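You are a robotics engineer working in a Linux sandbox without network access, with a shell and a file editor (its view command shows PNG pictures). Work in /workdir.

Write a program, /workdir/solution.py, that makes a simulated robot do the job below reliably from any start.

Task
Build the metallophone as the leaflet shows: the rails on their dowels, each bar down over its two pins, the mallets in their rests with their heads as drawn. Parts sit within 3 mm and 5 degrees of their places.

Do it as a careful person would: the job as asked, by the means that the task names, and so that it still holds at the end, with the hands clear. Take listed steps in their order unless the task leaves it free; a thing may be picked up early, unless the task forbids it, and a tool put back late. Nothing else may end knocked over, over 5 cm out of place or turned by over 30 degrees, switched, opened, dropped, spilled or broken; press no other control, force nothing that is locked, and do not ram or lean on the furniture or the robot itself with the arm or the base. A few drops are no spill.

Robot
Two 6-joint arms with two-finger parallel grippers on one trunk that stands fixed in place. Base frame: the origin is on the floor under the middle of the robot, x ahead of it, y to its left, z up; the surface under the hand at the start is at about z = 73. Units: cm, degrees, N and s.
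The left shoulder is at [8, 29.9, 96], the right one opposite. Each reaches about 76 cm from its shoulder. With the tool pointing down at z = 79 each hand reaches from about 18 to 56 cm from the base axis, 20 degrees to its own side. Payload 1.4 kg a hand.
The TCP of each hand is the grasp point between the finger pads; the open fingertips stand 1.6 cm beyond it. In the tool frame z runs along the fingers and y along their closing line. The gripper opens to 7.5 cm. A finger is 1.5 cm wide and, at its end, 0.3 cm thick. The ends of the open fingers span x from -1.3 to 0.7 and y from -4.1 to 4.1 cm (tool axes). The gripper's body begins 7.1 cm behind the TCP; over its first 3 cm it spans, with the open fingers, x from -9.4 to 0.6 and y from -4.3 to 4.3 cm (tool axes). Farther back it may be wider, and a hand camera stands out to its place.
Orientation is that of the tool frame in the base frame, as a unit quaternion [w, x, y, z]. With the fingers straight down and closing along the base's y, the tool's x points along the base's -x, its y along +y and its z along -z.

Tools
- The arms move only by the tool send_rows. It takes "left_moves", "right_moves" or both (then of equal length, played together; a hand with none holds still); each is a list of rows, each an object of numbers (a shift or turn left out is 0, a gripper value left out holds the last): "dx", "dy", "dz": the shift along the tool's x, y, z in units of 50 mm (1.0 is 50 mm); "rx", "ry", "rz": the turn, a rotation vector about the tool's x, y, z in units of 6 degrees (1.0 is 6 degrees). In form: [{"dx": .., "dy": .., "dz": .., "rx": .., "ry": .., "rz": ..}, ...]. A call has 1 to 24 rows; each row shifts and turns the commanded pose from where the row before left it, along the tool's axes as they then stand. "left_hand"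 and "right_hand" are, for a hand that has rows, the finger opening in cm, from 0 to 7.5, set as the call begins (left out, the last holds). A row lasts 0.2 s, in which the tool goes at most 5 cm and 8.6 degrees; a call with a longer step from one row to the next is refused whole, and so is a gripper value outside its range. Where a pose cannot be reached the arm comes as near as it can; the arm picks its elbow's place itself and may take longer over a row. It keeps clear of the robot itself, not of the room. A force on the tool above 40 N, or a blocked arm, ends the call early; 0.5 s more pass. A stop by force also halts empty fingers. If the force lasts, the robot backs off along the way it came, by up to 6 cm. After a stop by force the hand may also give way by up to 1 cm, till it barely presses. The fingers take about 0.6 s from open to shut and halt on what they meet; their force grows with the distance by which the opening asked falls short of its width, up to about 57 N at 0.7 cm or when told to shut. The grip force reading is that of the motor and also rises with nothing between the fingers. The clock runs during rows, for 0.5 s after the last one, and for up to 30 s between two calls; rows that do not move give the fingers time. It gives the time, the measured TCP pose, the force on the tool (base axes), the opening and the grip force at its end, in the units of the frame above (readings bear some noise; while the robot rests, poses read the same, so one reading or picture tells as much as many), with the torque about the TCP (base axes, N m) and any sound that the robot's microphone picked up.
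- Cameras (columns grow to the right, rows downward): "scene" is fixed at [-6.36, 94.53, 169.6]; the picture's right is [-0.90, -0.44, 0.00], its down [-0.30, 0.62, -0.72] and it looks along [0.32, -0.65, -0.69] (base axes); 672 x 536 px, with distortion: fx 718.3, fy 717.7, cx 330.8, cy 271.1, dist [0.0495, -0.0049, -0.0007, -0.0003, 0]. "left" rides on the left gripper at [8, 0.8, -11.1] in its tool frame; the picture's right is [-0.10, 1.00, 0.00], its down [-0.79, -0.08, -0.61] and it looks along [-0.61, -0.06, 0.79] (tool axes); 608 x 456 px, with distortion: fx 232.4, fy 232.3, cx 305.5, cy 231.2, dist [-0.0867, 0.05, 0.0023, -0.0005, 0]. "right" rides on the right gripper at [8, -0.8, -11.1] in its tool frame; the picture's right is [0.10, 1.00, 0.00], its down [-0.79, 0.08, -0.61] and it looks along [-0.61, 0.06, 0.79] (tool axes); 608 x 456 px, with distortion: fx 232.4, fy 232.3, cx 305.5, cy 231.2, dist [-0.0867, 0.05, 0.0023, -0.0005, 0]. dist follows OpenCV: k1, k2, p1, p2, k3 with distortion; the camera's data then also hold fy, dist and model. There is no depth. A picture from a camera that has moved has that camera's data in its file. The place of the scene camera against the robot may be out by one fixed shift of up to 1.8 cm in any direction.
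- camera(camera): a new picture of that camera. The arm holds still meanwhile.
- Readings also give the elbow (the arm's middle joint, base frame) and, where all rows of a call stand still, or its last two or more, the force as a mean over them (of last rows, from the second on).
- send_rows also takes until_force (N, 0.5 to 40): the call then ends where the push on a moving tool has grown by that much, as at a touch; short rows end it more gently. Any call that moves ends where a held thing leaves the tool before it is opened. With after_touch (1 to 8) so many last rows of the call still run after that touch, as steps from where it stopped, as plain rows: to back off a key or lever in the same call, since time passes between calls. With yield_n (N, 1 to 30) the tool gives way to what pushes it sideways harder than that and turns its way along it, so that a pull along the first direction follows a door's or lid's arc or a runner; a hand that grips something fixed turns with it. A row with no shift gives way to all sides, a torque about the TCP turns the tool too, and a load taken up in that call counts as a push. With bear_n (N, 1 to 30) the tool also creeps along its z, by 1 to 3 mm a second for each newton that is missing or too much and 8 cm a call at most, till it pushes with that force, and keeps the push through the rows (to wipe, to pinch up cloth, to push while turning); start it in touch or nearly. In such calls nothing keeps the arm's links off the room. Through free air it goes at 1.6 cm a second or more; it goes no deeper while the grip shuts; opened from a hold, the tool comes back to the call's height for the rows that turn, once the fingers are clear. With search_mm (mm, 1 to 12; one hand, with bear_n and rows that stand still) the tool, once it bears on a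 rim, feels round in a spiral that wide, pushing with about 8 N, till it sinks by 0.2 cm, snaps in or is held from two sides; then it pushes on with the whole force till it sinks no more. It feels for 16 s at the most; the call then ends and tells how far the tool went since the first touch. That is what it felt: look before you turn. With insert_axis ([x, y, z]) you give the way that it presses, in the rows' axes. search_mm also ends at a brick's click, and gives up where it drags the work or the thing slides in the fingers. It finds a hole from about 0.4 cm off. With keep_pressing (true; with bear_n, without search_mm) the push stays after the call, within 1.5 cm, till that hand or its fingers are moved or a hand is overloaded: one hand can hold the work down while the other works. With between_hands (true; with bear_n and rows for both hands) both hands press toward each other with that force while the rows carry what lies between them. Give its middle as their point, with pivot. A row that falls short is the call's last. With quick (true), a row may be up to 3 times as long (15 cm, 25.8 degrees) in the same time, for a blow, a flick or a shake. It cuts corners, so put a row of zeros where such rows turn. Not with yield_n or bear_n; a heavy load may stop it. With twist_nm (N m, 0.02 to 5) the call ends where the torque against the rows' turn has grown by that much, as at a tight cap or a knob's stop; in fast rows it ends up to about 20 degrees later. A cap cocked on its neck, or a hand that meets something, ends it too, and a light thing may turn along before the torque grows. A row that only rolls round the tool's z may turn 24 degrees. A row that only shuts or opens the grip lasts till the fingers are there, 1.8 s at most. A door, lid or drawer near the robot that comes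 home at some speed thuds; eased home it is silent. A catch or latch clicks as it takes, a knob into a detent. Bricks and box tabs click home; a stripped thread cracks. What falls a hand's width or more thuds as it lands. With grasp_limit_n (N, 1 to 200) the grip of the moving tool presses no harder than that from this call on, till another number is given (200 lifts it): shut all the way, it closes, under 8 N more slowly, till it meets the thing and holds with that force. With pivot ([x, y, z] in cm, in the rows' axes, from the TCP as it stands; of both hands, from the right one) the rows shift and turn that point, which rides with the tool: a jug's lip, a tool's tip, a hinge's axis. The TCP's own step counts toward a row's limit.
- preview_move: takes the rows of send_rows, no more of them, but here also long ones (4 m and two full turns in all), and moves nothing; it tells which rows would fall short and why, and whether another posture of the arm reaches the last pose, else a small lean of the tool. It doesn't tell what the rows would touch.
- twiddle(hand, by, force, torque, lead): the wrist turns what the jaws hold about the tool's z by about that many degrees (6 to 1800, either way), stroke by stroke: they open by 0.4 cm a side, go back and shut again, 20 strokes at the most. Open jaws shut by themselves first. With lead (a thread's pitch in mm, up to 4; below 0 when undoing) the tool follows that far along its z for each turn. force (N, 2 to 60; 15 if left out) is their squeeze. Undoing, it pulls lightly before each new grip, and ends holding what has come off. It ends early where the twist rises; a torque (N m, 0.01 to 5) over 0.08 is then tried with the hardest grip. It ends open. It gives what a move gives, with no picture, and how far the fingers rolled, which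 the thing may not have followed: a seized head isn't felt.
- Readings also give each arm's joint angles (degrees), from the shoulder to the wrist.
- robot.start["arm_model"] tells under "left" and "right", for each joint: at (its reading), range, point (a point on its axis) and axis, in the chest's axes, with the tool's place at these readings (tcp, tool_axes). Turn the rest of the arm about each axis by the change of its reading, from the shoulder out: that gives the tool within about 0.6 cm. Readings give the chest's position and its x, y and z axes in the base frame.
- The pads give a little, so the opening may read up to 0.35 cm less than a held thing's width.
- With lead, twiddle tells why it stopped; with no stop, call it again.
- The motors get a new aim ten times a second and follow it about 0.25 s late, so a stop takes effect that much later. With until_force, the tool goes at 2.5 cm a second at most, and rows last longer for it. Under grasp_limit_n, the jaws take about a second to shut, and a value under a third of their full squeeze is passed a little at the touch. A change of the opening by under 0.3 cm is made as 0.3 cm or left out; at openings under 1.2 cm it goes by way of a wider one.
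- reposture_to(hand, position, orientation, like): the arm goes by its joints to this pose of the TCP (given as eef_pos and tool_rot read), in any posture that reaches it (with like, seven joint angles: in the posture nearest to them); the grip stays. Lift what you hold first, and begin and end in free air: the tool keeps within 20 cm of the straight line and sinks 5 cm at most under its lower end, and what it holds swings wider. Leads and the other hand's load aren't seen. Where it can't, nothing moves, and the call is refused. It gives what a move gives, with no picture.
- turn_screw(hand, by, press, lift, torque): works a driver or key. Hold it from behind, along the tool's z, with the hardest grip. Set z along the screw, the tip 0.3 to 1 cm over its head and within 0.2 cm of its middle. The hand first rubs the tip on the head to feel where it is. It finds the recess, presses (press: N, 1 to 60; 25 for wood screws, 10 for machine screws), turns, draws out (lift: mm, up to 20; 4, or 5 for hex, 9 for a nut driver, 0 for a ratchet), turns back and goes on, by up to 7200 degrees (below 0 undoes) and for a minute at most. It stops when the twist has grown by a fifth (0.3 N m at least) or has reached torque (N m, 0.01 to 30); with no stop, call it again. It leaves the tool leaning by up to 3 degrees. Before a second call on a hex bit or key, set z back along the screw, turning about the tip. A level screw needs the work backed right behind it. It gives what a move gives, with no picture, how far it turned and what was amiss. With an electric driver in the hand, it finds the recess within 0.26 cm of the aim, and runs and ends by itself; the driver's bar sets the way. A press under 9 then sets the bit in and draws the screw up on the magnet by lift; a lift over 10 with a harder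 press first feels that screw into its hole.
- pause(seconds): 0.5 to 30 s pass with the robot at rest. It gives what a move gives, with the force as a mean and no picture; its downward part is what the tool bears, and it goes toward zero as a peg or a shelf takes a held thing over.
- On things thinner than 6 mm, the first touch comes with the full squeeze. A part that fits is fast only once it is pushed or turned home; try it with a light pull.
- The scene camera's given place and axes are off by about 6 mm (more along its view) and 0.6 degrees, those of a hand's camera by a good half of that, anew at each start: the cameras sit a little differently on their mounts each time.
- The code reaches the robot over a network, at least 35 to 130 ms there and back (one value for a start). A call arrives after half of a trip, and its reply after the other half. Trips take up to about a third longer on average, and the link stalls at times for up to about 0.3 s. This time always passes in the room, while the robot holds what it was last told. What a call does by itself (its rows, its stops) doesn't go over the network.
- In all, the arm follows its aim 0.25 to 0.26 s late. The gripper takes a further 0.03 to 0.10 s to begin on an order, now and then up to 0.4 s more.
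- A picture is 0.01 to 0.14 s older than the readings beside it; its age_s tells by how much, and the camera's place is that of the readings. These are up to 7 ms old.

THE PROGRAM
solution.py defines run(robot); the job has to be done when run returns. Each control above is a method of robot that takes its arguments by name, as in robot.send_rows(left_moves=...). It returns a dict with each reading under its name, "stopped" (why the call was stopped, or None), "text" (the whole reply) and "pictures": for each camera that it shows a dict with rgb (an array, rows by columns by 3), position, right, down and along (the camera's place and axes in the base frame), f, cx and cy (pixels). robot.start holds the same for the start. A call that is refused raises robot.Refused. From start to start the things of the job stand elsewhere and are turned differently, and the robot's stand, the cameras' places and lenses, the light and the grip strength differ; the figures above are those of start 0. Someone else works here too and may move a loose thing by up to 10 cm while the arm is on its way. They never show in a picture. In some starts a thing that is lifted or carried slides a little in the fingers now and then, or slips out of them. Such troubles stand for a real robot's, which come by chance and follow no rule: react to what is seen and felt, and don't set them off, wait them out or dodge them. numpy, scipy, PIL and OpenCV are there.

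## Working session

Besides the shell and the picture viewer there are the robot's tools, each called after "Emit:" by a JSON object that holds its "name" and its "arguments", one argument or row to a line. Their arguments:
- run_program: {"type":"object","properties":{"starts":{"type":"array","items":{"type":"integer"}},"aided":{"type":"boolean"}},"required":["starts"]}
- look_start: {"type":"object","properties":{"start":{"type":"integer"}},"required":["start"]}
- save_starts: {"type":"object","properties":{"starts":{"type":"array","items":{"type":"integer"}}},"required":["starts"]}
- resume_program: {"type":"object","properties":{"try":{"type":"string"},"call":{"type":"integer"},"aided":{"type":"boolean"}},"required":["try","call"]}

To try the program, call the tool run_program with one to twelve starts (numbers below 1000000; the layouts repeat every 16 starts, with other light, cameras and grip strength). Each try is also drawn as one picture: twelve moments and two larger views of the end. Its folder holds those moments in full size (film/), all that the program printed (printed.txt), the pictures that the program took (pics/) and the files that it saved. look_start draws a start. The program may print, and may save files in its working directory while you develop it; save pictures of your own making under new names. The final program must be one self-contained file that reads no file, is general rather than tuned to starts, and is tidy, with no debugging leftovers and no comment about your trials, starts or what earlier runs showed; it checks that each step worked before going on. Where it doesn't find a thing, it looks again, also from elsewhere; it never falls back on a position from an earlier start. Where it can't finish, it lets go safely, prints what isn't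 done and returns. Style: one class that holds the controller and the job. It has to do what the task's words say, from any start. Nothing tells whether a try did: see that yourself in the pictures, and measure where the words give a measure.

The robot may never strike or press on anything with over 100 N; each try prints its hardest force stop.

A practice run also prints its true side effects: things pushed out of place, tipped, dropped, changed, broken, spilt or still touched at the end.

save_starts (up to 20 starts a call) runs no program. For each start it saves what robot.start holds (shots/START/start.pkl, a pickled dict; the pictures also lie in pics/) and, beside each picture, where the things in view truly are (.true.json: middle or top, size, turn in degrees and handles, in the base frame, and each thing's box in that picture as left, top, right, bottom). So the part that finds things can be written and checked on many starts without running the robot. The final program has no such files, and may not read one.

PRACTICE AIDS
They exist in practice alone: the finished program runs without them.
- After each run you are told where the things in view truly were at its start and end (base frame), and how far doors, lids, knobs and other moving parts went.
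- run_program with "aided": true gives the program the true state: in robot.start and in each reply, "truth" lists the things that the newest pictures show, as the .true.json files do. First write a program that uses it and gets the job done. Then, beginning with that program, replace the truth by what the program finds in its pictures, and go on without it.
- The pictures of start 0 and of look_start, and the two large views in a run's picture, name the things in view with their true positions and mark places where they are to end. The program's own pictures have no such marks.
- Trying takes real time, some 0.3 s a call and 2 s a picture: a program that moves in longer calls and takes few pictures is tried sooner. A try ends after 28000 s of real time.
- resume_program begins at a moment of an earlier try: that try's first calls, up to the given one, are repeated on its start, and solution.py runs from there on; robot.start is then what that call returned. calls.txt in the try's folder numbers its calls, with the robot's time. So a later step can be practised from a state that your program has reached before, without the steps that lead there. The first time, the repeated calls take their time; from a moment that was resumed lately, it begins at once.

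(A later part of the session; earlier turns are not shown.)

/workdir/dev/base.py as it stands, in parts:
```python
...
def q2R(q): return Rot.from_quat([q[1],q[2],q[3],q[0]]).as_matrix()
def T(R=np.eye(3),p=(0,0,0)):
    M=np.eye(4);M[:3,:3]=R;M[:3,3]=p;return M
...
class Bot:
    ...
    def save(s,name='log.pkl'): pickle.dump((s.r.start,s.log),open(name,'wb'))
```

View /workdir/v/a.png

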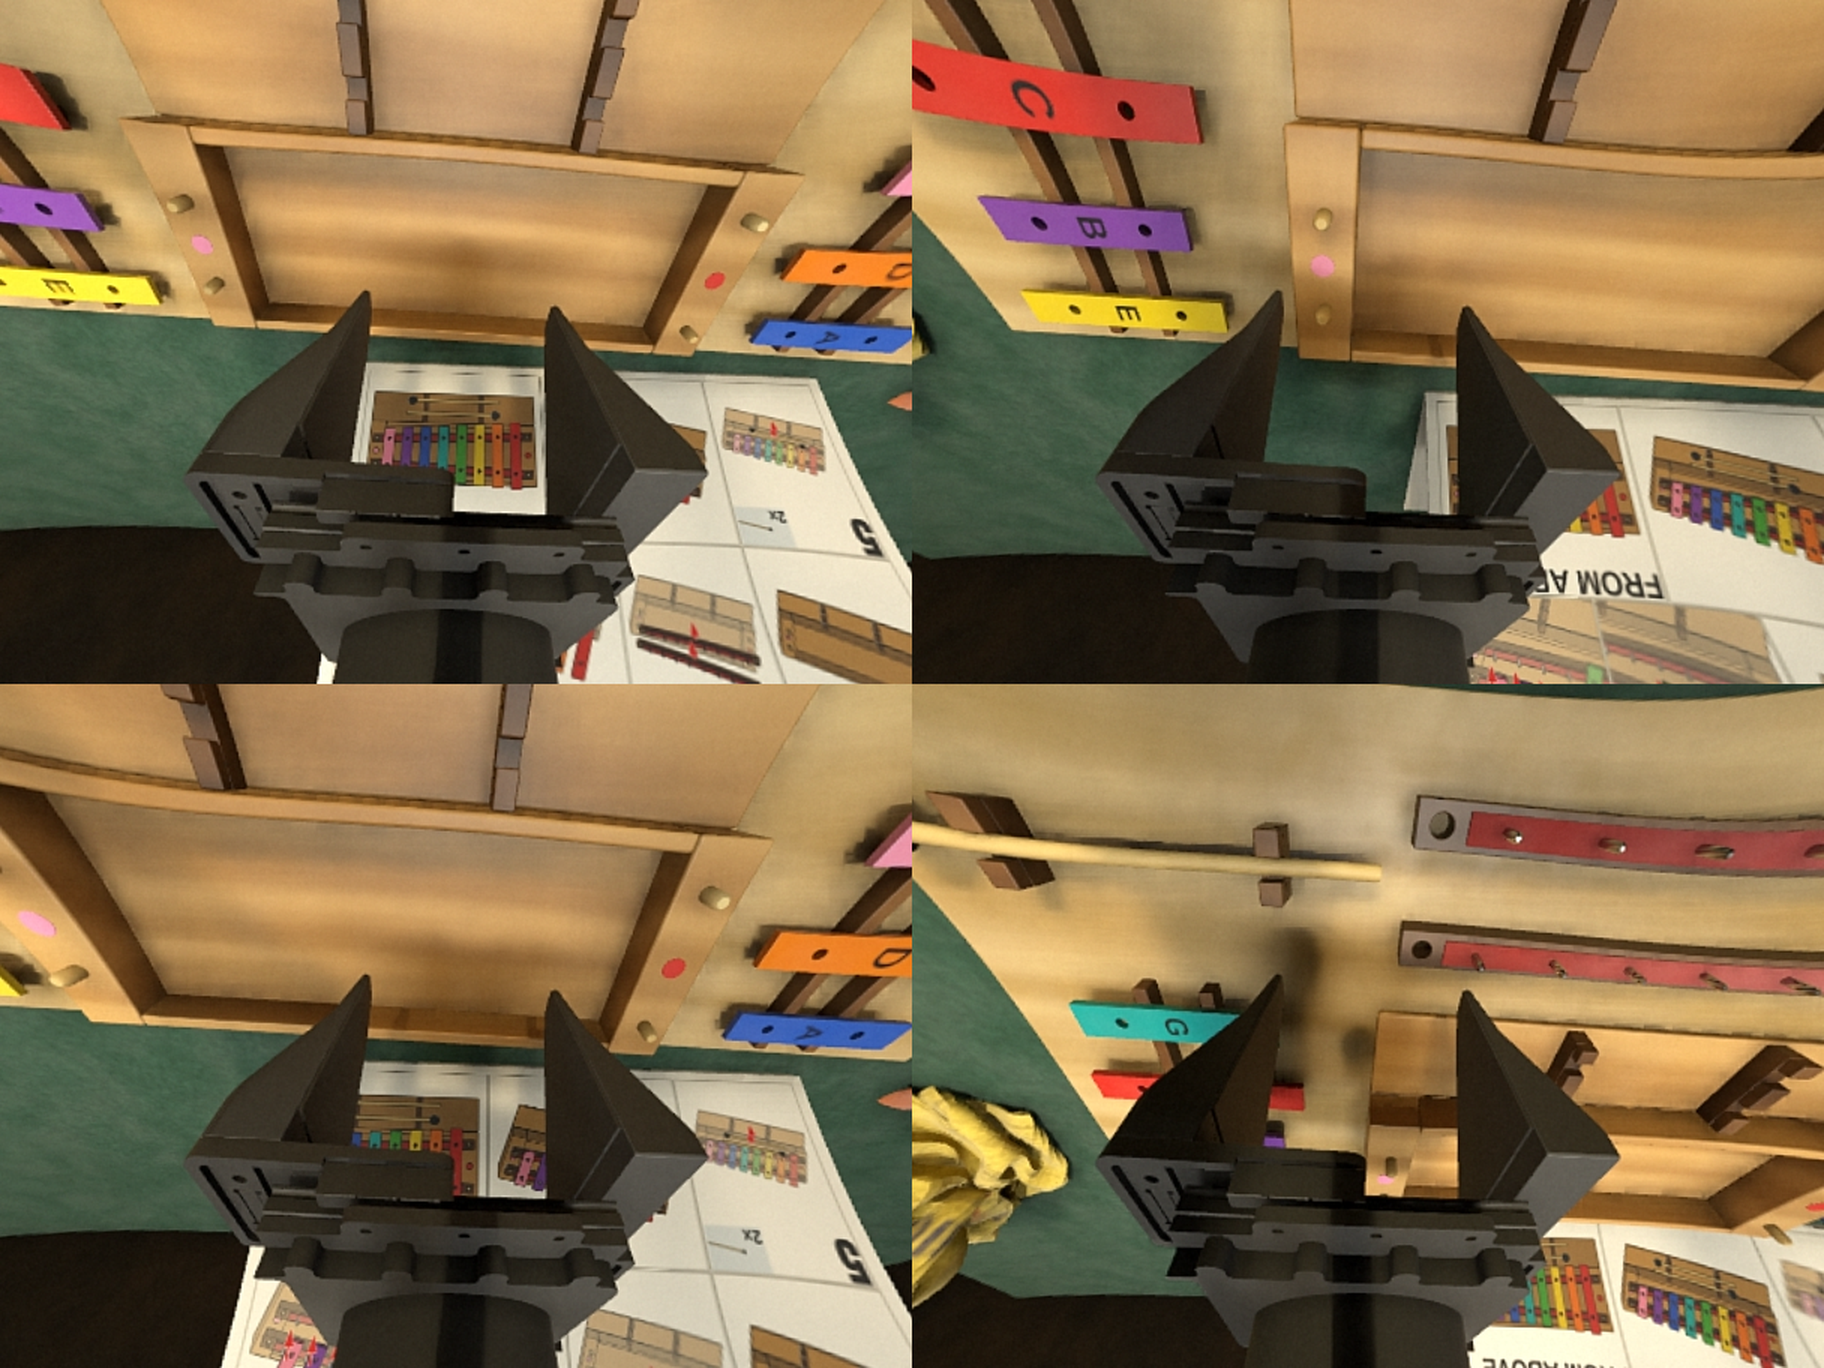

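View /workdir/v/b.png

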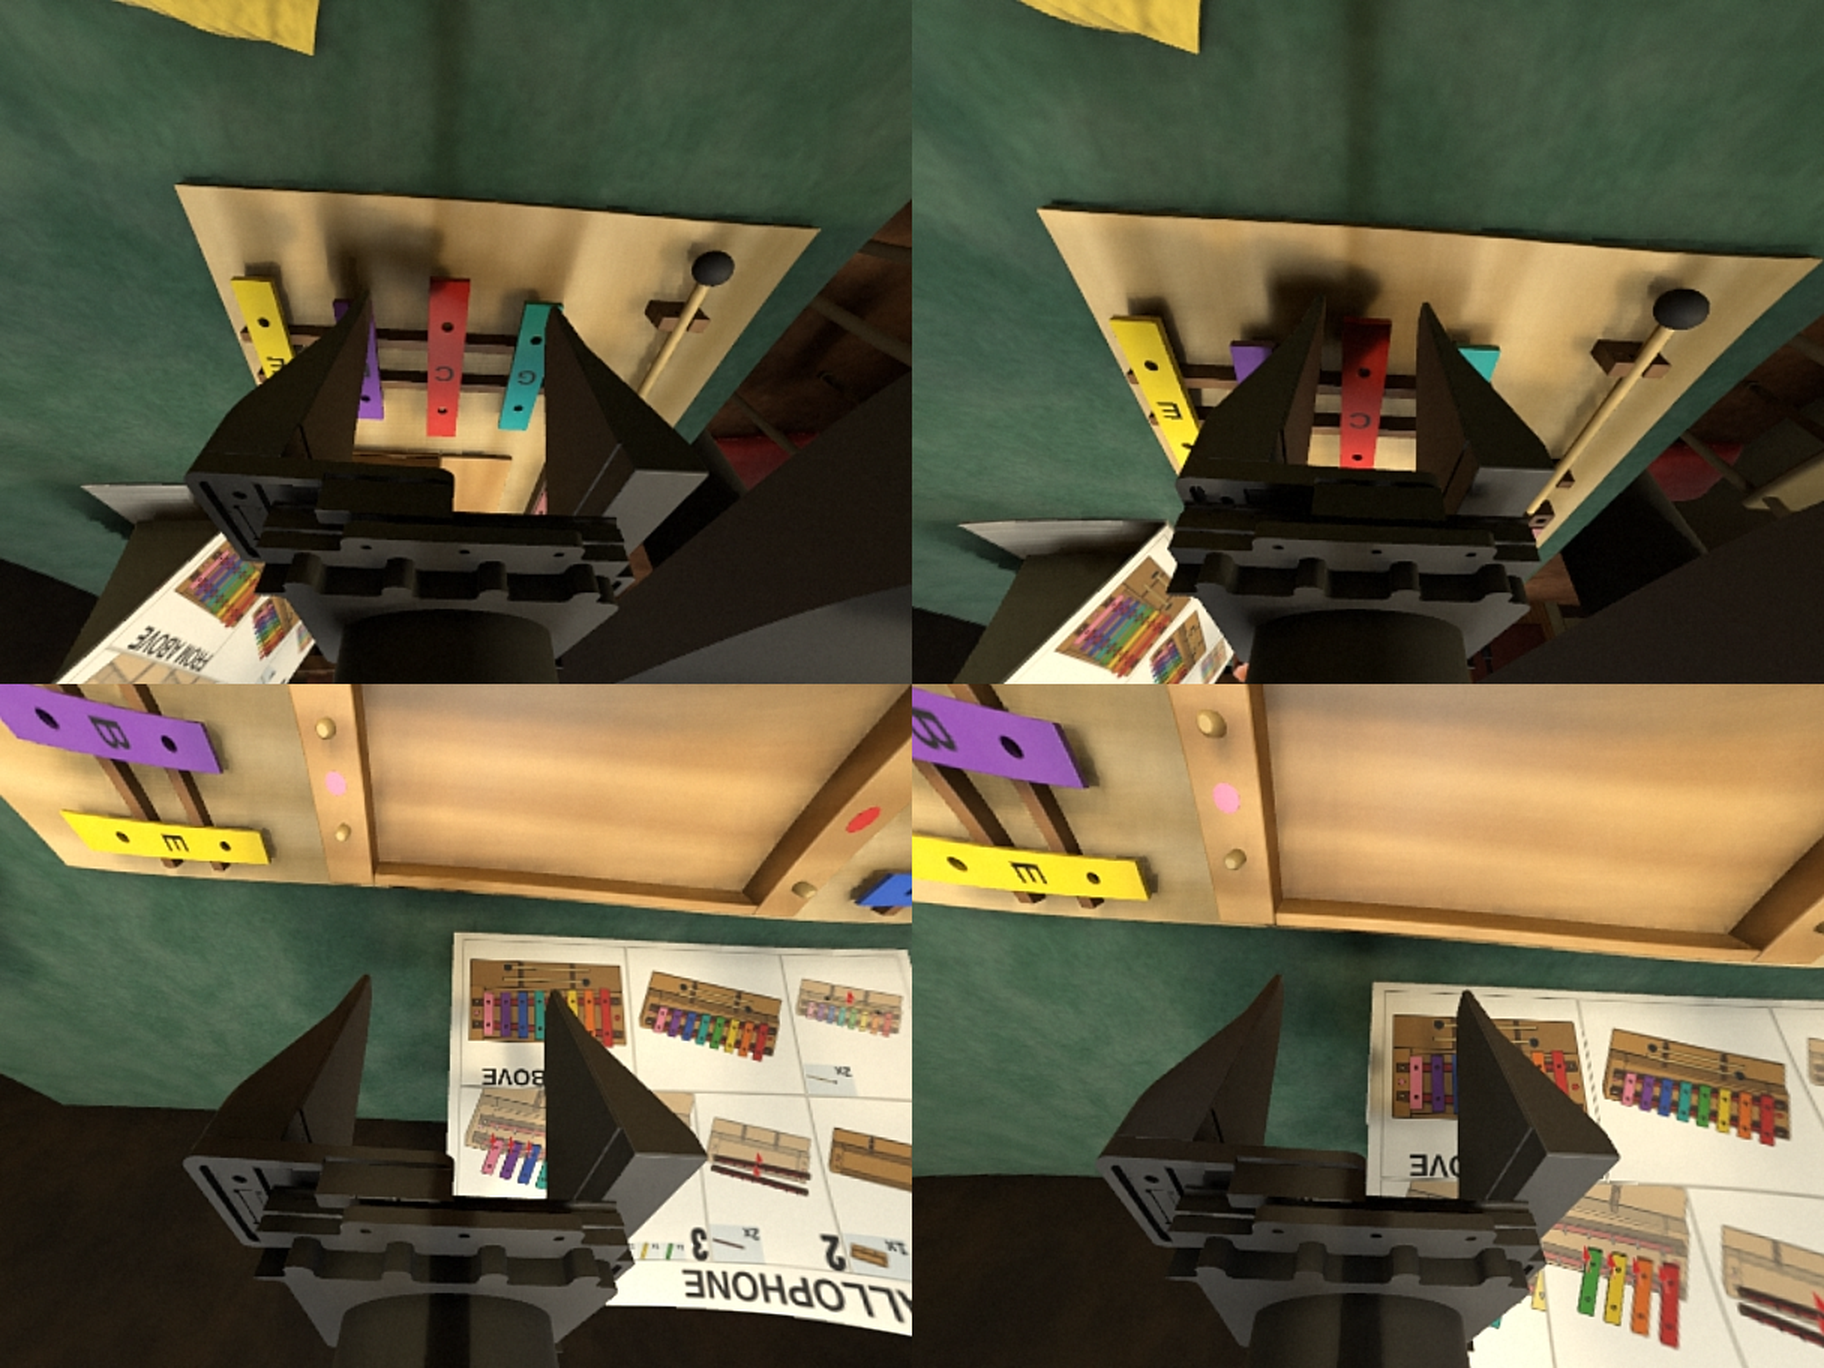

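```bash
cd /workdir; cat > dev/kin.py <<'EOF'
import numpy as np
from scipy.spatial.transform import Rotation as Rot
class Kin:
    def __init__(s,m,chest):
        k=[0,1,3,4,5,6]
        s.q0=np.array(m['at'])[k];s.rng=np.array(m['range'])[k]
        s.p=np.array(m['point'])[k]+chest;s.a=np.array(m['axis'])[k];s.a/=np.linalg.norm(s.a,axis=1)[:,None]
        s.T0=np.eye(4);s.T0[:3,:3]=Rot.from_matrix(np.array(m['tool_axes']).T).as_matrix();s.T0[:3,3]=np.array(m['tcp'])+chest
    def fk(s,q,jac=False):
        R=np.eye(3);t=np.zeros(3);P=[];A=[]
        Rs=Rot.from_rotvec(s.a*np.radians(q-s.q0)[:,None]).as_matrix()
        for i in range(6):
            P.append(R@s.p[i]+t);A.append(R@s.a[i])
            t=R@(s.p[i]-Rs[i]@s.p[i])+t;R=R@Rs[i]
        M=np.eye(4);M[:3,:3]=R@s.T0[:3,:3];M[:3,3]=R@s.T0[:3,3]+t
        if not jac:return M
        P=np.array(P);A=np.array(A)
        return M,np.vstack([np.cross(A,M[:3,3]-P).T,A.T]),P,A
    def ik(s,B,q):
        q=np.array(q,float)
        for i in range(30):
            M,J,_,_=s.fk(q,True)
            e=np.r_[B[:3,3]-M[:3,3],Rot.from_matrix(B[:3,:3]@M[:3,:3].T).as_rotvec()]
            if np.abs(e).max()<1e-5:break
            q+=np.degrees(np.linalg.solve(J,e)).clip(-15,15)
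        return q
EOF
python3 - <<'EOF'
import sys;sys.path.insert(0,'dev')
from base import *;from kin import *
np.set_printoptions(suppress=True,linewidth=200,precision=2)
s,l=pickle.load(open('runs/003_start7/log.pkl','rb'))
K=Kin(s['arm_model']['right'],np.array([0,0,96.]))
for i,e in enumerate(l[:52]):
    if e['kind']!='move' or e['hand']!='right':continue
    r=e['rep'];q=np.array(r['right_joint angles'])[[0,1,3,4,5,6]]
    P=T(q2R(r['right_tool_rot']),r['right_eef_pos'])
    qc=K.ik(e['cmd']['right'],q);qm=K.ik(P,q)
    print(i+1,e['cmd']['right'][:3,3],'qc',qc,'q-qc',q-qc,'qm-q',qm-q)
for h in ('left','right'):
    K=Kin(s['arm_model'][h],np.array([0,0,96.]))
    M,J,P,A=K.fk(np.array([0,0,90,90,90,0.]),True);print(h,'\n',M,'\n',P,'\n',A)
EOF
```

```text
2 [42. -6. 94.] qc [30.71 50.26 41.7  88.04 90.   30.72] q-qc [-0.11 -0.36  0.3  -0.44 -0.1  -0.32] qm-q [-0.01  0.07 -0.11  0.06 -0.02 -0.03]
4 [42. -6. 94.] qc [30.71 50.26 41.7  88.04 90.   30.72] q-qc [-0.21 -0.36  0.3  -0.44 -0.1  -0.32] qm-q [ 0.04  0.23 -0.46  0.25 -0.02 -0.08]
5 [42.1 -6.  94. ] qc [30.65 50.65 40.98 88.36 90.   30.66] q-qc [-0.05 -0.75  1.02 -0.96  0.1  -0.16] qm-q [-0.02 -0.07  0.17 -0.07 -0.11 -0.03]
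6 [42.2 -6.  94. ] qc [30.59 51.06 40.24 88.7  90.   30.6 ] q-qc [-0.09 -1.06  1.76 -1.2   0.   -0.1 ] qm-q [ 0.04 -0.26  0.42 -0.24 -0.06  0.05]
7 [42.3 -6.  94. ] qc [30.53 51.47 39.47 89.05 90.   30.53] q-qc [ 0.07 -1.47  2.53 -1.55  0.   -0.03] qm-q [-0.06 -0.26  0.42 -0.24 -0.06  0.05]
8 [42.4 -6.  94. ] qc [30.47 51.9  38.69 89.4  90.   30.47] q-qc [ 0.03 -1.6   2.71 -1.6   0.    0.03] qm-q [-0.03 -0.08  0.22 -0.16  0.03 -0.02]
9 [42.5 -6.  94. ] qc [30.4  52.34 37.88 89.78 90.   30.41] q-qc [ 0.2  -1.74  3.62 -2.28  0.    0.09] qm-q [-0.05 -0.3   0.46 -0.34 -0.06  0.05]
10 [42.6 -6.  94. ] qc [30.34 52.79 37.04 90.16 90.   30.35] q-qc [ 0.06 -2.19  4.46 -2.66  0.    0.15] qm-q [ 0.04 -0.22  0.27 -0.17  0.03  0.06]
11 [42.5 -6.  94. ] qc [30.4  52.34 37.88 89.78 90.   30.41] q-qc [-0.   -1.84  4.12 -2.48  0.    0.09] qm-q [-0.01 -0.12  0.27 -0.11 -0.04  0.01]
12 [42.4 -6.  94. ] qc [30.47 51.9  38.69 89.4  90.   30.47] q-qc [ 0.03 -1.8   4.51 -2.5   0.    0.03] qm-q [ 0.04  0.03 -0.15  0.06  0.04  0.05]
13 [42.3 -6.  94. ] qc [30.53 51.47 39.47 89.05 90.   30.53] q-qc [-0.03 -1.87  4.43 -2.45  0.   -0.03] qm-q [ 0.03  0.2  -0.3   0.26 -0.02  0.03]
14 [42.2 -6.  94. ] qc [30.59 51.06 40.24 88.7  90.   30.6 ] q-qc [ 0.01 -2.06  4.86 -2.7   0.   -0.1 ] qm-q [-0.03  0.21 -0.28  0.22 -0.02  0.08]
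15 [42.1 -6.  94. ] qc [30.65 50.65 40.98 88.36 90.   30.66] q-qc [-0.05 -1.55  4.02 -2.36  0.   -0.16] qm-q [-0.02 -0.03 -0.13  0.05 -0.    0.09]
16 [42. -6. 94.] qc [30.71 50.26 41.7  88.04 90.   30.72] q-qc [-0.01 -1.46  3.6  -2.04  0.   -0.02] qm-q [-0.03  0.12 -0.19  0.12  0.04 -0.02]
17 [42.  -5.9 94. ] qc [30.82 50.49 41.27 88.23 90.   30.82] q-qc [-0.02 -1.69  4.23 -2.33  0.   -0.02] qm-q [-0.04  0.15 -0.19  0.09 -0.02 -0.03]
18 [42.  -5.8 94. ] qc [30.92 50.73 40.84 88.43 90.   30.93] q-qc [-0.02 -1.83  4.56 -2.53  0.   -0.03] qm-q [-0.04  0.01 -0.07  0.11 -0.02 -0.04]
19 [42.  -5.7 94. ] qc [31.03 50.97 40.39 88.63 90.   31.03] q-qc [-0.03 -2.07  4.81 -2.73  0.   -0.03] qm-q [ 0.02 -0.1   0.14 -0.04 -0.    0.02]
20 [42.  -5.6 94. ] qc [31.13 51.22 39.94 88.83 90.   31.14] q-qc [-0.13 -2.32  4.76 -2.83  0.   -0.14] qm-q [-0.02 -0.01 -0.08  0.01 -0.12 -0.01]
21 [42.  -5.5 94. ] qc [31.23 51.47 39.48 89.04 90.   31.24] q-qc [-0.13 -2.37  4.52 -2.84  0.   -0.04] qm-q [ 0.   -0.03 -0.04  0.04 -0.1  -0.09]
22 [42.  -5.4 94. ] qc [31.34 51.72 39.01 89.26 90.   31.35] q-qc [-0.14 -2.72  4.99 -3.16  0.   -0.05] qm-q [ 0.01 -0.1   0.22 -0.06 -0.04  0.03]
23 [42.  -5.5 94. ] qc [31.23 51.47 39.48 89.04 90.   31.24] q-qc [-0.23 -2.47  4.62 -3.04  0.   -0.04] qm-q [ 0.01  0.06 -0.12  0.12 -0.04  0.05]
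24 [42.  -5.6 94. ] qc [31.13 51.22 39.94 88.83 90.   31.14] q-qc [-0.03 -2.12  4.16 -2.73  0.    0.06] qm-q [-0.01 -0.08  0.04  0.   -0.1   0.01]
25 [42.  -5.7 94. ] qc [31.03 50.97 40.39 88.63 90.   31.03] q-qc [ 0.07 -1.97  4.21 -2.63  0.    0.17] qm-q [-0.03 -0.09  0.12 -0.06 -0.02  0.11]
26 [42.  -5.8 94. ] qc [30.92 50.73 40.84 88.43 90.   30.93] q-qc [ 0.08 -1.73  3.96 -2.43  0.    0.27] qm-q [ 0.02 -0.01  0.04  0.01 -0.04  0.05]
27 [42.  -5.9 94. ] qc [30.82 50.49 41.27 88.23 90.   30.82] q-qc [ 0.08 -1.49  3.53 -2.23  0.    0.38] qm-q [ 0.04 -0.08  0.17 -0.06 -0.04 -0.02]
28 [42. -6. 94.] qc [30.71 50.26 41.7  88.04 90.   30.72] q-qc [ 0.19 -1.46  3.4  -1.94  0.    0.48] qm-q [ 0.05  0.04 -0.1   0.05 -0.   -0.01]
29 [42.  -6.  94.1] qc [30.71 50.36 41.29 88.35 90.   30.72] q-qc [ 0.19 -1.56  3.81 -2.25  0.    0.48] qm-q [ 0.06 -0.06  0.1  -0.05 -0.   -0.01]
30 [42.  -6.  94.2] qc [30.71 50.46 40.87 88.66 90.   30.72] q-qc [ 0.19 -1.66  3.43 -2.16  0.    0.48] qm-q [ 0.01  0.01  0.05 -0.08 -0.02  0.06]
31 [42.  -6.  94.3] qc [30.71 50.56 40.45 88.98 90.   30.72] q-qc [ 0.19 -1.76  3.85 -2.38  0.    0.48] qm-q [ 0.   -0.07  0.11 -0.16 -0.02  0.05]
32 [42.  -6.  94.4] qc [30.71 50.67 40.02 89.31 90.   30.72] q-qc [ 0.19 -1.87  4.28 -2.81  0.    0.48] qm-q [ 0.   -0.07  0.11 -0.06 -0.02  0.05]
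33 [42.  -6.  94.5] qc [30.71 50.78 39.58 89.63 90.   30.72] q-qc [ 0.19 -1.98  4.62 -2.93  0.    0.48] qm-q [-0.01 -0.1   0.18 -0.11 -0.08  0.04]
34 [42.  -6.  94.6] qc [30.71 50.9  39.13 89.97 90.   30.72] q-qc [ 0.19 -2.1   3.97 -2.67  0.    0.48] qm-q [ 0.02  0.15 -0.19  0.17  0.    0.07]
35 [42.  -6.  94.5] qc [30.71 50.78 39.58 89.63 90.   30.72] q-qc [ 0.19 -1.98  3.62 -2.43  0.    0.48] qm-q [ 0.03  0.1  -0.2   0.13  0.06  0.08]
36 [42.  -6.  94.4] qc [30.71 50.67 40.02 89.31 90.   30.72] q-qc [ 0.19 -1.87  4.08 -2.31  0.    0.48] qm-q [ 0.02 -0.07  0.05 -0.04 -0.04  0.07]
37 [42.  -6.  94.3] qc [30.71 50.56 40.45 88.98 90.   30.72] q-qc [ 0.19 -1.76  3.55 -2.08  0.    0.48] qm-q [-0.   -0.15  0.24 -0.12 -0.08  0.05]
38 [42.  -6.  94.2] qc [30.71 50.46 40.87 88.66 90.   30.72] q-qc [ 0.19 -1.66  3.53 -1.96  0.    0.48] qm-q [ 0.03 -0.06  0.03 -0.03 -0.04  0.08]
39 [42.  -6.  94.1] qc [30.71 50.36 41.29 88.35 90.   30.72] q-qc [ 0.19 -1.66  3.71 -1.95  0.    0.48] qm-q [ 0.01  0.06 -0.1   0.03 -0.06  0.06]
40 [42. -6. 94.] qc [30.71 50.26 41.7  88.04 90.   30.72] q-qc [ 0.19 -1.56  3.3  -1.74  0.    0.48] qm-q [ 0.04  0.01 -0.03  0.02 -0.    0.09]
41 [42. -6. 94.] qc [30.75 50.35 41.53 88.11 90.   30.26] q-qc [ 0.15 -1.65  3.47 -1.81  0.    0.54] qm-q [ 0.02  0.03 -0.07 -0.02 -0.1   0.01]
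42 [42. -6. 94.] qc [30.79 50.44 41.37 88.18 90.   29.8 ] q-qc [ 0.11 -1.64  3.23 -1.68  0.    0.3 ] qm-q [-0.05 -0.09  0.1  -0.07 -0.04  0.07]
43 [42. -6. 94.] qc [30.83 50.52 41.21 88.25 90.   29.34] q-qc [ 0.07 -1.72  3.29 -1.75  0.    0.46] qm-q [-0.02 -0.04  0.05 -0.08  0.02 -0.06]
44 [42. -6. 94.] qc [30.87 50.61 41.06 88.33 90.   28.88] q-qc [ 0.13 -1.91  3.44 -2.13  0.    0.32] qm-q [-0.07 -0.08  0.18 -0.07 -0.07  0.02]
45 [42. -6. 94.] qc [30.83 50.52 41.21 88.25 90.   29.34] q-qc [ 0.07 -1.92  3.99 -2.35  0.   -0.14] qm-q [-0.01 -0.08  0.18 -0.06  0.01  0.1 ]
46 [42. -6. 94.] qc [30.79 50.44 41.37 88.18 90.   29.8 ] q-qc [ 0.11 -1.74  4.23 -2.28 -0.1   0.1 ] qm-q [-0.05  0.15 -0.22  0.22  0.02 -0.07]
47 [42. -6. 94.] qc [30.75 50.35 41.53 88.11 90.   30.26] q-qc [ 0.15 -1.65  4.07 -2.31  0.   -0.26] qm-q [-0.03  0.14 -0.24  0.1  -0.06  0.08]
48 [42. -6. 94.] qc [30.71 50.26 41.7  88.04 90.   30.72] q-qc [ 0.09 -1.66  4.   -2.34  0.   -0.02] qm-q [ 0.06 -0.   -0.07 -0.09 -0.04 -0.06]
49 [45. -6. 86.] qc [28.94 57.93 45.79 76.28 90.   28.95] q-qc [ 0.16 -2.23  3.81 -2.18  0.    0.35] qm-q [-0.03 -0.07  0.1  -0.01 -0.08  0.  ]
51 [ 46. -19.  83.] qc [13.92 47.47 71.94 60.58 90.   13.92] q-qc [-0.02 -0.27  1.66 -1.08  0.3   0.18] qm-q [-0.02 -0.05 -0.07  0.    0.    0.13]
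left 
 [[ -1.    -0.     0.    28.1 ]
 [ -0.     1.     0.    30.  ]
 [ -0.     0.    -1.   104.37]
 [  0.     0.     0.     1.  ]] 
 [[  6.    30.    91.91]
 [  8.    30.    96.  ]
 [  8.    30.   122.4 ]
 [ 32.5   30.   128.41]
 [ 36.45  30.   121.  ]
 [ 32.5   30.   117.48]] 
 [[ 0.  0. -1.]
 [-0.  1.  0.]
 [-0.  1. -0.]
 [-0.  1.  0.]
 [ 1.  0.  0.]
 [-0. -0.  1.]]
right 
 [[ -1.    -0.    -0.    28.1 ]
 [ -0.     1.    -0.   -30.  ]
 [  0.    -0.    -1.   104.36]
 [  0.     0.     0.     1.  ]] 
 [[  6.   -30.    91.91]
 [  8.   -29.99  96.  ]
 [  8.   -30.   122.4 ]
 [ 32.5  -29.99 128.4 ]
 [ 36.46 -30.   120.99]
 [ 32.5  -30.   117.47]] 
 [[ 0.  0.  1.]
 [-0.  1.  0.]
 [-0.  1.  0.]
 [-0.  1. -0.]
 [-1. -0.  0.]
 [-0. -0. -1.]]
```

```bash
cd /workdir; cat > dev/vis0.py <<'EOF'
"""Parametric kit model + edge fitting used for measuring the kit."""
import numpy as np, cv2
from scipy.spatial.transform import Rotation as Rot
def T(R=np.eye(3),p=(0,0,0)):
    M=np.eye(4);M[:3,:3]=R;M[:3,3]=p;return M
def campose(p): return T(Rot.from_matrix(np.array([p['right'],p['down'],p['along']]).T).as_matrix(),p['position'])
def app(M,P): return P@M[:3,:3].T+M[:3,3]
def proj(pic,P):
    z=np.maximum(P[...,2],1e-3);x=P[...,0]/z;y=P[...,1]/z;k1,k2,p1,p2,k3=pic['dist']
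    r=x*x+y*y;g=1+r*(k1+r*(k2+r*k3))
    return np.stack([pic['cx']+pic['f']*(x*g+2*p1*x*y+p2*(r+2*x*x)),pic['cy']+pic['fy']*(y*g+p1*(r+2*y*y)+2*p2*x*y)],-1)
PAR=dict(plate=.4,fx0=-2.6,h=3.4,eb=14.5,wall=1.0,dx=3.4,dy=16.,dl=3.9,dr=2.45,drad=.35,dotr=.6,doty=16.,dotx=3.4,
  ry=6.,rw=.4,rh0=1.9,rh1=2.6,ra=-9.2,rb=-8.5,rc=-7.3,rd=-5.5,re=-4.3,rf=-2.7,
  railh=1.2,feltw=.6,feltl=15.2,felth=1.4,hy=16.,hr=.45,pitch=3.9,pinr=.15,pinh=2.7,
  bh=.276,bhr=.33,L0=13.5,dL=.571,barz=1.2,barw=1.1,bart=.5,ky=1.7,kw=.35,kx0=-10.1,kx1=9.7,
  mz=1.55,mr=.3,mh=.95,mhy=9.05,mx=-16.9,c1=21.5,c2=34.5,cw=.4,cl=1.3,cg=.45,ch=1.9,cb=1.2,dtop=4.4)
SLOT={0:(2.9,-28.5),1:(8.3,28.5),2:(13.7,-28.5),3:(-2.5,28.5),4:(-2.5,-28.5),5:(13.7,28.5),6:(8.3,-28.5),7:(2.9,28.5)}
def model(p):
    B=[];C=[];Y=[];S=[]
    def box(x0,x1,y0,y1,z0,z1,m): B.append(([min(x0,x1),min(y0,y1),z0],[max(x0,x1),max(y0,y1),z1],m))
    box(-100,100,-100,100,-2,-.9,'table')
    box(-22.8,11.2,-39,39,-.9,0,'board')
    box(-9.4,9.4,-17.5,17.5,0,p['plate'],'wood')
    for s in(1,-1):
        box(p['fx0'],9.4,s*p['eb'],s*17.5,p['plate'],p['h'],'wood')
        y=s*p['ry'];w=p['rw']
        box(p['ra'],p['rf'],y-w,y+w,p['plate'],p['rh0'],'dark')
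        for a,b in(('ra','rb'),('rc','rd'),('re','rf')): box(p[a],p[b],y-w,y+w,p['rh0'],p['rh1'],'dark')
        C.append(([p['dotx'],s*p['doty'],p['h']],p['dotr'],'dot'))
        for t in(1,-1):
            x=p['dx']+t*(p['dl'] if s>0 else p['dr'])
            Y.append(([x,s*p['dy'],p['h']],[x,s*p['dy'],p['dtop']],p['drad'],'dowel'))
            box(p['kx0'],p['kx1'],s*28.5+t*p['ky']-p['kw'],s*28.5+t*p['ky']+p['kw'],0,p['barz'],'dark')
        for c in(p['c1'],p['c2']):
            box(p['mx']-p['cl'],p['mx']+p['cl'],s*c-p['cw'],s*c+p['cw'],0,p['cb'],'dark')
            for t in(1,-1):box(p['mx']+t*p['cg'],p['mx']+t*p['cl'],s*c-p['cw'],s*c+p['cw'],p['cb'],p['ch'],'dark')
        Y.append(([p['mx'],s*18,p['mz']],[p['mx'],s*36,p['mz']],p['mr'],'shaft'))
        S.append(([p['mx'],s*(28+p['mhy']),p['mz']],p['mh'],'head'))
    box(p['fx0'],p['fx0']+p['wall'],-p['eb'],p['eb'],p['plate'],p['h'],'wood')
    box(9.4-p['wall'],9.4,-p['eb'],p['eb'],p['plate'],p['h'],'wood')
    for x in(-13.6,-18.8):
        box(x-.9,x+.9,-16.8,16.8,0,p['railh'],'dark')
        box(x-p['feltw'],x+p['feltw'],-p['feltl'],p['feltl'],p['railh'],p['felth'],'felt')
        for s in(1,-1):C.append(([x,s*p['hy'],p['railh']],p['hr'],'hole'))
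        for i in range(8):Y.append(([x,(i-3.5)*p['pitch'],p['felth']],[x,(i-3.5)*p['pitch'],p['pinh']],p['pinr'],'pin'))
    for i,(x,y) in SLOT.items():
        L=p['L0']-i*p['dL'];x-=5.8
        box(x-p['barw'],x+p['barw'],y-L/2,y+L/2,p['barz'],p['barz']+p['bart'],'bar%d'%i)
        for s in(1,-1):C.append(([x,y+s*p['bh']*L,p['barz']+p['bart']],p['bhr'],'hole'))
    return B,C,Y,S
def samples(p,eye,ref=PAR):
    B,C,Y,S=model(p);B0=model(ref)[0];P=[];D=[];K=[]
    for (lo,hi,m),(l0,h0,_) in list(zip(B,B0))[1:]:
        lo=np.array(lo,float);hi=np.array(hi,float)
        for a in range(3):
            n=max(1,int((h0[a]-l0[a])/.4));f=(np.arange(n)+.5)/n
            for u in(0,1):
                for v in(0,1):
                    q=np.tile(lo,(n,1));q[:,a]+=f*(hi[a]-lo[a]);b=(a+1)%3;c=(a+2)%3
                    if u:q[:,b]=hi[b]
                    if v:q[:,c]=hi[c]
                    P.append(q);D.append(np.tile(np.eye(3)[a],(n,1)));K+=[0]*n
    t=np.arange(16)*np.pi/8
    for c,r,m in C:
        P.append(np.array(c)+r*np.c_[np.cos(t),np.sin(t),0*t]);D.append(np.c_[-np.sin(t),np.cos(t),0*t]);K+=[1]*16
    for a,b,r,m in Y:
        a=np.array(a);b=np.array(b);n=40 if m=='shaft' else 4;q=a+((np.arange(n)+.5)/n)[:,None]*(b-a);d=(b-a)/np.linalg.norm(b-a)
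        o=np.cross(d,q-eye);o/=np.linalg.norm(o,axis=1)[:,None]
        for s in(1,-1):P.append(q+s*r*o);D.append(np.tile(d,(n,1)));K+=[2]*n
    for c,r,m in S:
        v=np.array(c)-eye;v/=np.linalg.norm(v);a=np.cross(v,[0,1,0]);a/=np.linalg.norm(a);b=np.cross(v,a)
        P.append(np.array(c)+r*(np.outer(np.cos(t),a)+np.outer(np.sin(t),b)));D.append(np.outer(-np.sin(t),a)+np.outer(np.cos(t),b));K+=[3]*16
    return np.vstack(P),np.vstack(D),np.array(K)
def cast(B,eye,dirs):
    lo=np.array([b[0] for b in B])-eye;hi=np.array([b[1] for b in B])-eye
    inv=1/np.where(np.abs(dirs)<1e-9,1e-9,dirs)
    a=lo[None]*inv[:,None];b=hi[None]*inv[:,None]
    n=np.minimum(a,b);t0=n.max(2);t1=np.maximum(a,b).min(2)
    t0=np.where((t0<t1)&(t0>0),t0,1e6);i=t0.argmin(1);k=np.arange(len(dirs))
    return t0[k,i],i,n[k,i].argmax(1)
def handmask(pic):
    g=cv2.GaussianBlur(pic['rgb'],(0,0),1.).astype(int)
    m=((g.max(2)<95)&(g.max(2)-g.min(2)<30)).astype(np.uint8);m[:185]=0
    m=cv2.morphologyEx(m,cv2.MORPH_OPEN,np.ones((3,3)))
    n,l=cv2.connectedComponents(m);keep=np.unique(l[340:400,260:340]);keep=keep[keep>0]
    return cv2.dilate(np.isin(l,keep).astype(np.uint8),np.ones((9,9)))>0
def visible(p,pic,C,mask):
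    eye=C[:3,3];P,D,K=samples(p,eye);Ci=np.linalg.inv(C);Q=app(Ci,P);uv=proj(pic,Q);h,w=mask.shape
    ok=(Q[:,2]>2)&(uv[:,0]>5)&(uv[:,0]<w-6)&(uv[:,1]>5)&(uv[:,1]<h-6);i=np.flatnonzero(ok)
    i=i[~mask[uv[i,1].astype(int),uv[i,0].astype(int)]]
    B=model(p)[0];v=P[i]-eye;d=np.linalg.norm(v,axis=1);v/=d[:,None]
    t,_,_=cast(B,eye,v);k=t>d-.05;i=i[k];v=v[k];d=d[k]
    o=np.cross(v,D[i]);ln=np.linalg.norm(o,axis=1);o/=ln[:,None]+1e-9
    r=[]
    for s in(-2.5,-.3,.3,2.5):
        u=v+o*s/pic['f'];t,b,f=cast(B,eye,u);m=np.array([hash(x[2])%9973 for x in B])[b]
        r.append((m*3+f,(eye+u*t[:,None])[np.arange(len(t)),f]))
    diff=lambda a,b:(a[0]!=b[0])|(np.abs(a[1]-b[1])>.05)
    ok=((diff(r[1],r[2])&~diff(r[0],r[1])&~diff(r[2],r[3]))|(K[i]>0))&(ln>.25)
    return i[ok]
def cands(pic,C,P,D,R):
    Ci=np.linalg.inv(C);uv=proj(pic,app(Ci,P));t=proj(pic,app(Ci,P+.01*D))-uv;t/=np.linalg.norm(t,axis=1)[:,None];n=np.c_[-t[:,1],t[:,0]]
    s=np.arange(-R-1,R+1.01,.5);im=pic['rgb'].astype(np.float32);pr=0
    for a in(-1,0,1):
        g=(uv+a*t)[:,None]+s[None,:,None]*n[:,None]
        pr=pr+cv2.remap(im,g[...,0].astype(np.float32),g[...,1].astype(np.float32),cv2.INTER_CUBIC,borderMode=cv2.BORDER_REPLICATE)/3
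    g=np.linalg.norm(pr[:,3:]-pr[:,:-3],axis=2)/1.5;s=(s[3:]+s[:-3])/2
    a,b,c=g[:,:-2],g[:,1:-1],g[:,2:];pk=(b>a)&(b>=c)
    off=s[1:-1]+.25*(a-c)/np.minimum(a-2*b+c,-1e-6);w=np.where(pk,b*b/(b*b+12**2),0)*(b>4)
    return uv,n,off,w
def delta(x): return T(Rot.from_rotvec(x[3:]).as_matrix(),x[:3])
def track(p,pic,C,mask,sig=(8,6,4,3,2,1.5,1,1,.7,.7)):
    for k,sg in enumerate(sig):
        if k%2==0:
            i=visible(p,pic,C,mask);P,D,K=samples(p,C[:3,3]);P=P[i];D=D[i];uv,n,off,w=cands(pic,C,P,D,int(2.5*sg+1))
        for it in range(4):
            Q=app(np.linalg.inv(C),P);u=proj(pic,Q);d=((u-uv)*n).sum(1)
            J=np.stack([((proj(pic,app(np.linalg.inv(delta(e*1e-4)),Q))-u)*n).sum(1)/1e-4 for e in np.eye(6)],1)
            W=w*np.exp(-.5*((off-d[:,None])/sg)**2);S=W.sum(1);r=(W*off).sum(1)/(S+1e-9)-d;c=S/(S+.15)
            x=np.linalg.solve(J.T@(J*c[:,None])+np.diag([1,1,1,300,300,300.]),J.T@(c*r));C=C@delta(x)
    return C,i,uv+(r+d)[:,None]*n,n,c,r
def overlay(p,pic,C,mask,z=3,c=None):
    i=visible(p,pic,C,mask);P,D,K=samples(p,C[:3,3]);uv=proj(pic,app(np.linalg.inv(C),P[i]))
    im=cv2.resize(pic['rgb'],None,fx=z,fy=z,interpolation=cv2.INTER_CUBIC)
    for u in uv:cv2.circle(im,tuple(np.round((u+.5)*z-.5).astype(int)),1,(0,0,255),-1)
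    return im
EOF
cat > dev/t1.py <<'EOF'
import sys,pickle,json;sys.path.insert(0,'dev')
from vis0 import *
from PIL import Image
np.set_printoptions(suppress=True,linewidth=200,precision=2)
s,l=pickle.load(open('runs/003_start7/log.pkl','rb'))
P=[e['rep']['pictures'][e['cam']] for e in l if e['kind']=='pic']
K=T(p=[42.3,-6,73.9]);ims=[]
for k,pic in enumerate(P[:-1]):
    m=handmask(pic);C0=np.linalg.inv(K)@campose(pic)
    C,i,u,n,c,r=track(PAR,pic,C0,m,sig=(14,14,10,10,8,6,4,3,2,1.5,1,1))
    print(k,C0[:3,3],C[:3,3]-C0[:3,3],Rot.from_matrix(C[:3,:3]@C0[:3,:3].T).as_rotvec(degrees=True),len(i),c.mean())
    ims.append(overlay(PAR,pic,C,m,2))
Image.fromarray(np.vstack([ims[0][:560],ims[1][:500],ims[5][:600]])).save('v/a.png')
EOF
time python3 dev/t1.py
```

```text
0 [-8.33 -0.81 31.11] [ 0.37  0.08 -0.12] [-1.14 -0.32 -1.72] 1580 0.76662952077308
1 [-5.88 -0.73 23.11] [0.96 0.   0.08] [-1.02  1.19 -1.15] 1024 0.6451217822823594
2 [ -4.69 -13.77  19.65] [ 1.91  0.39 -0.1 ] [-1.9   4.   -2.66] 672 0.6876144031294523
3 [-4.86  4.38 19.82] [ 1.08 -0.33 -0.37] [-0.91  1.1  -0.73] 617 0.6163877174685848
4 [-12.91  -8.57  18.34] [0.51 0.05 0.1 ] [-0.95  0.24 -1.49] 1475 0.7656991204581126
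5 [-20.81 -18.48  16.38] [ 0.4  -0.17  0.02] [-0.44 -0.21 -1.31] 1148 0.7268927410201206
6 [ -8.82 -37.11  18.7 ] [0.39 0.2  0.19] [ 0.35 -0.03 -1.66] 645 0.7796429979335411
7 [ -2.64 -44.25  18.28] [-0.15  0.04 -0.07] [ 1.04  0.52 -1.68] 574 0.8194182768552256
8 [ -2.52 -44.39  14.5 ] [-0.04  0.18 -0.02] [ 0.87  0.36 -1.44] 552 0.8055293421502088
9 [-22.89 -36.66  20.21] [0.63 0.54 0.28] [-0.01  0.41 -1.36] 899 0.7629223687859082
10 [-2.69 -8.68 27.23] [-3.02 -0.88 -0.42] [ 0.2  -4.19  2.17] 952 0.4764260272597547
11 [ 0.91 -9.17 24.29] [-0.62 -0.28 -0.13] [-0.17 -0.8  -0.24] 520 0.7151143783392605
12 [ 0.11 -9.35 21.9 ] [-1.28 -0.35 -0.44] [-0.34 -2.73  1.02] 493 0.6344716623407857
real	0m8.489s
user	0m8.328s
sys	0m0.342s
```

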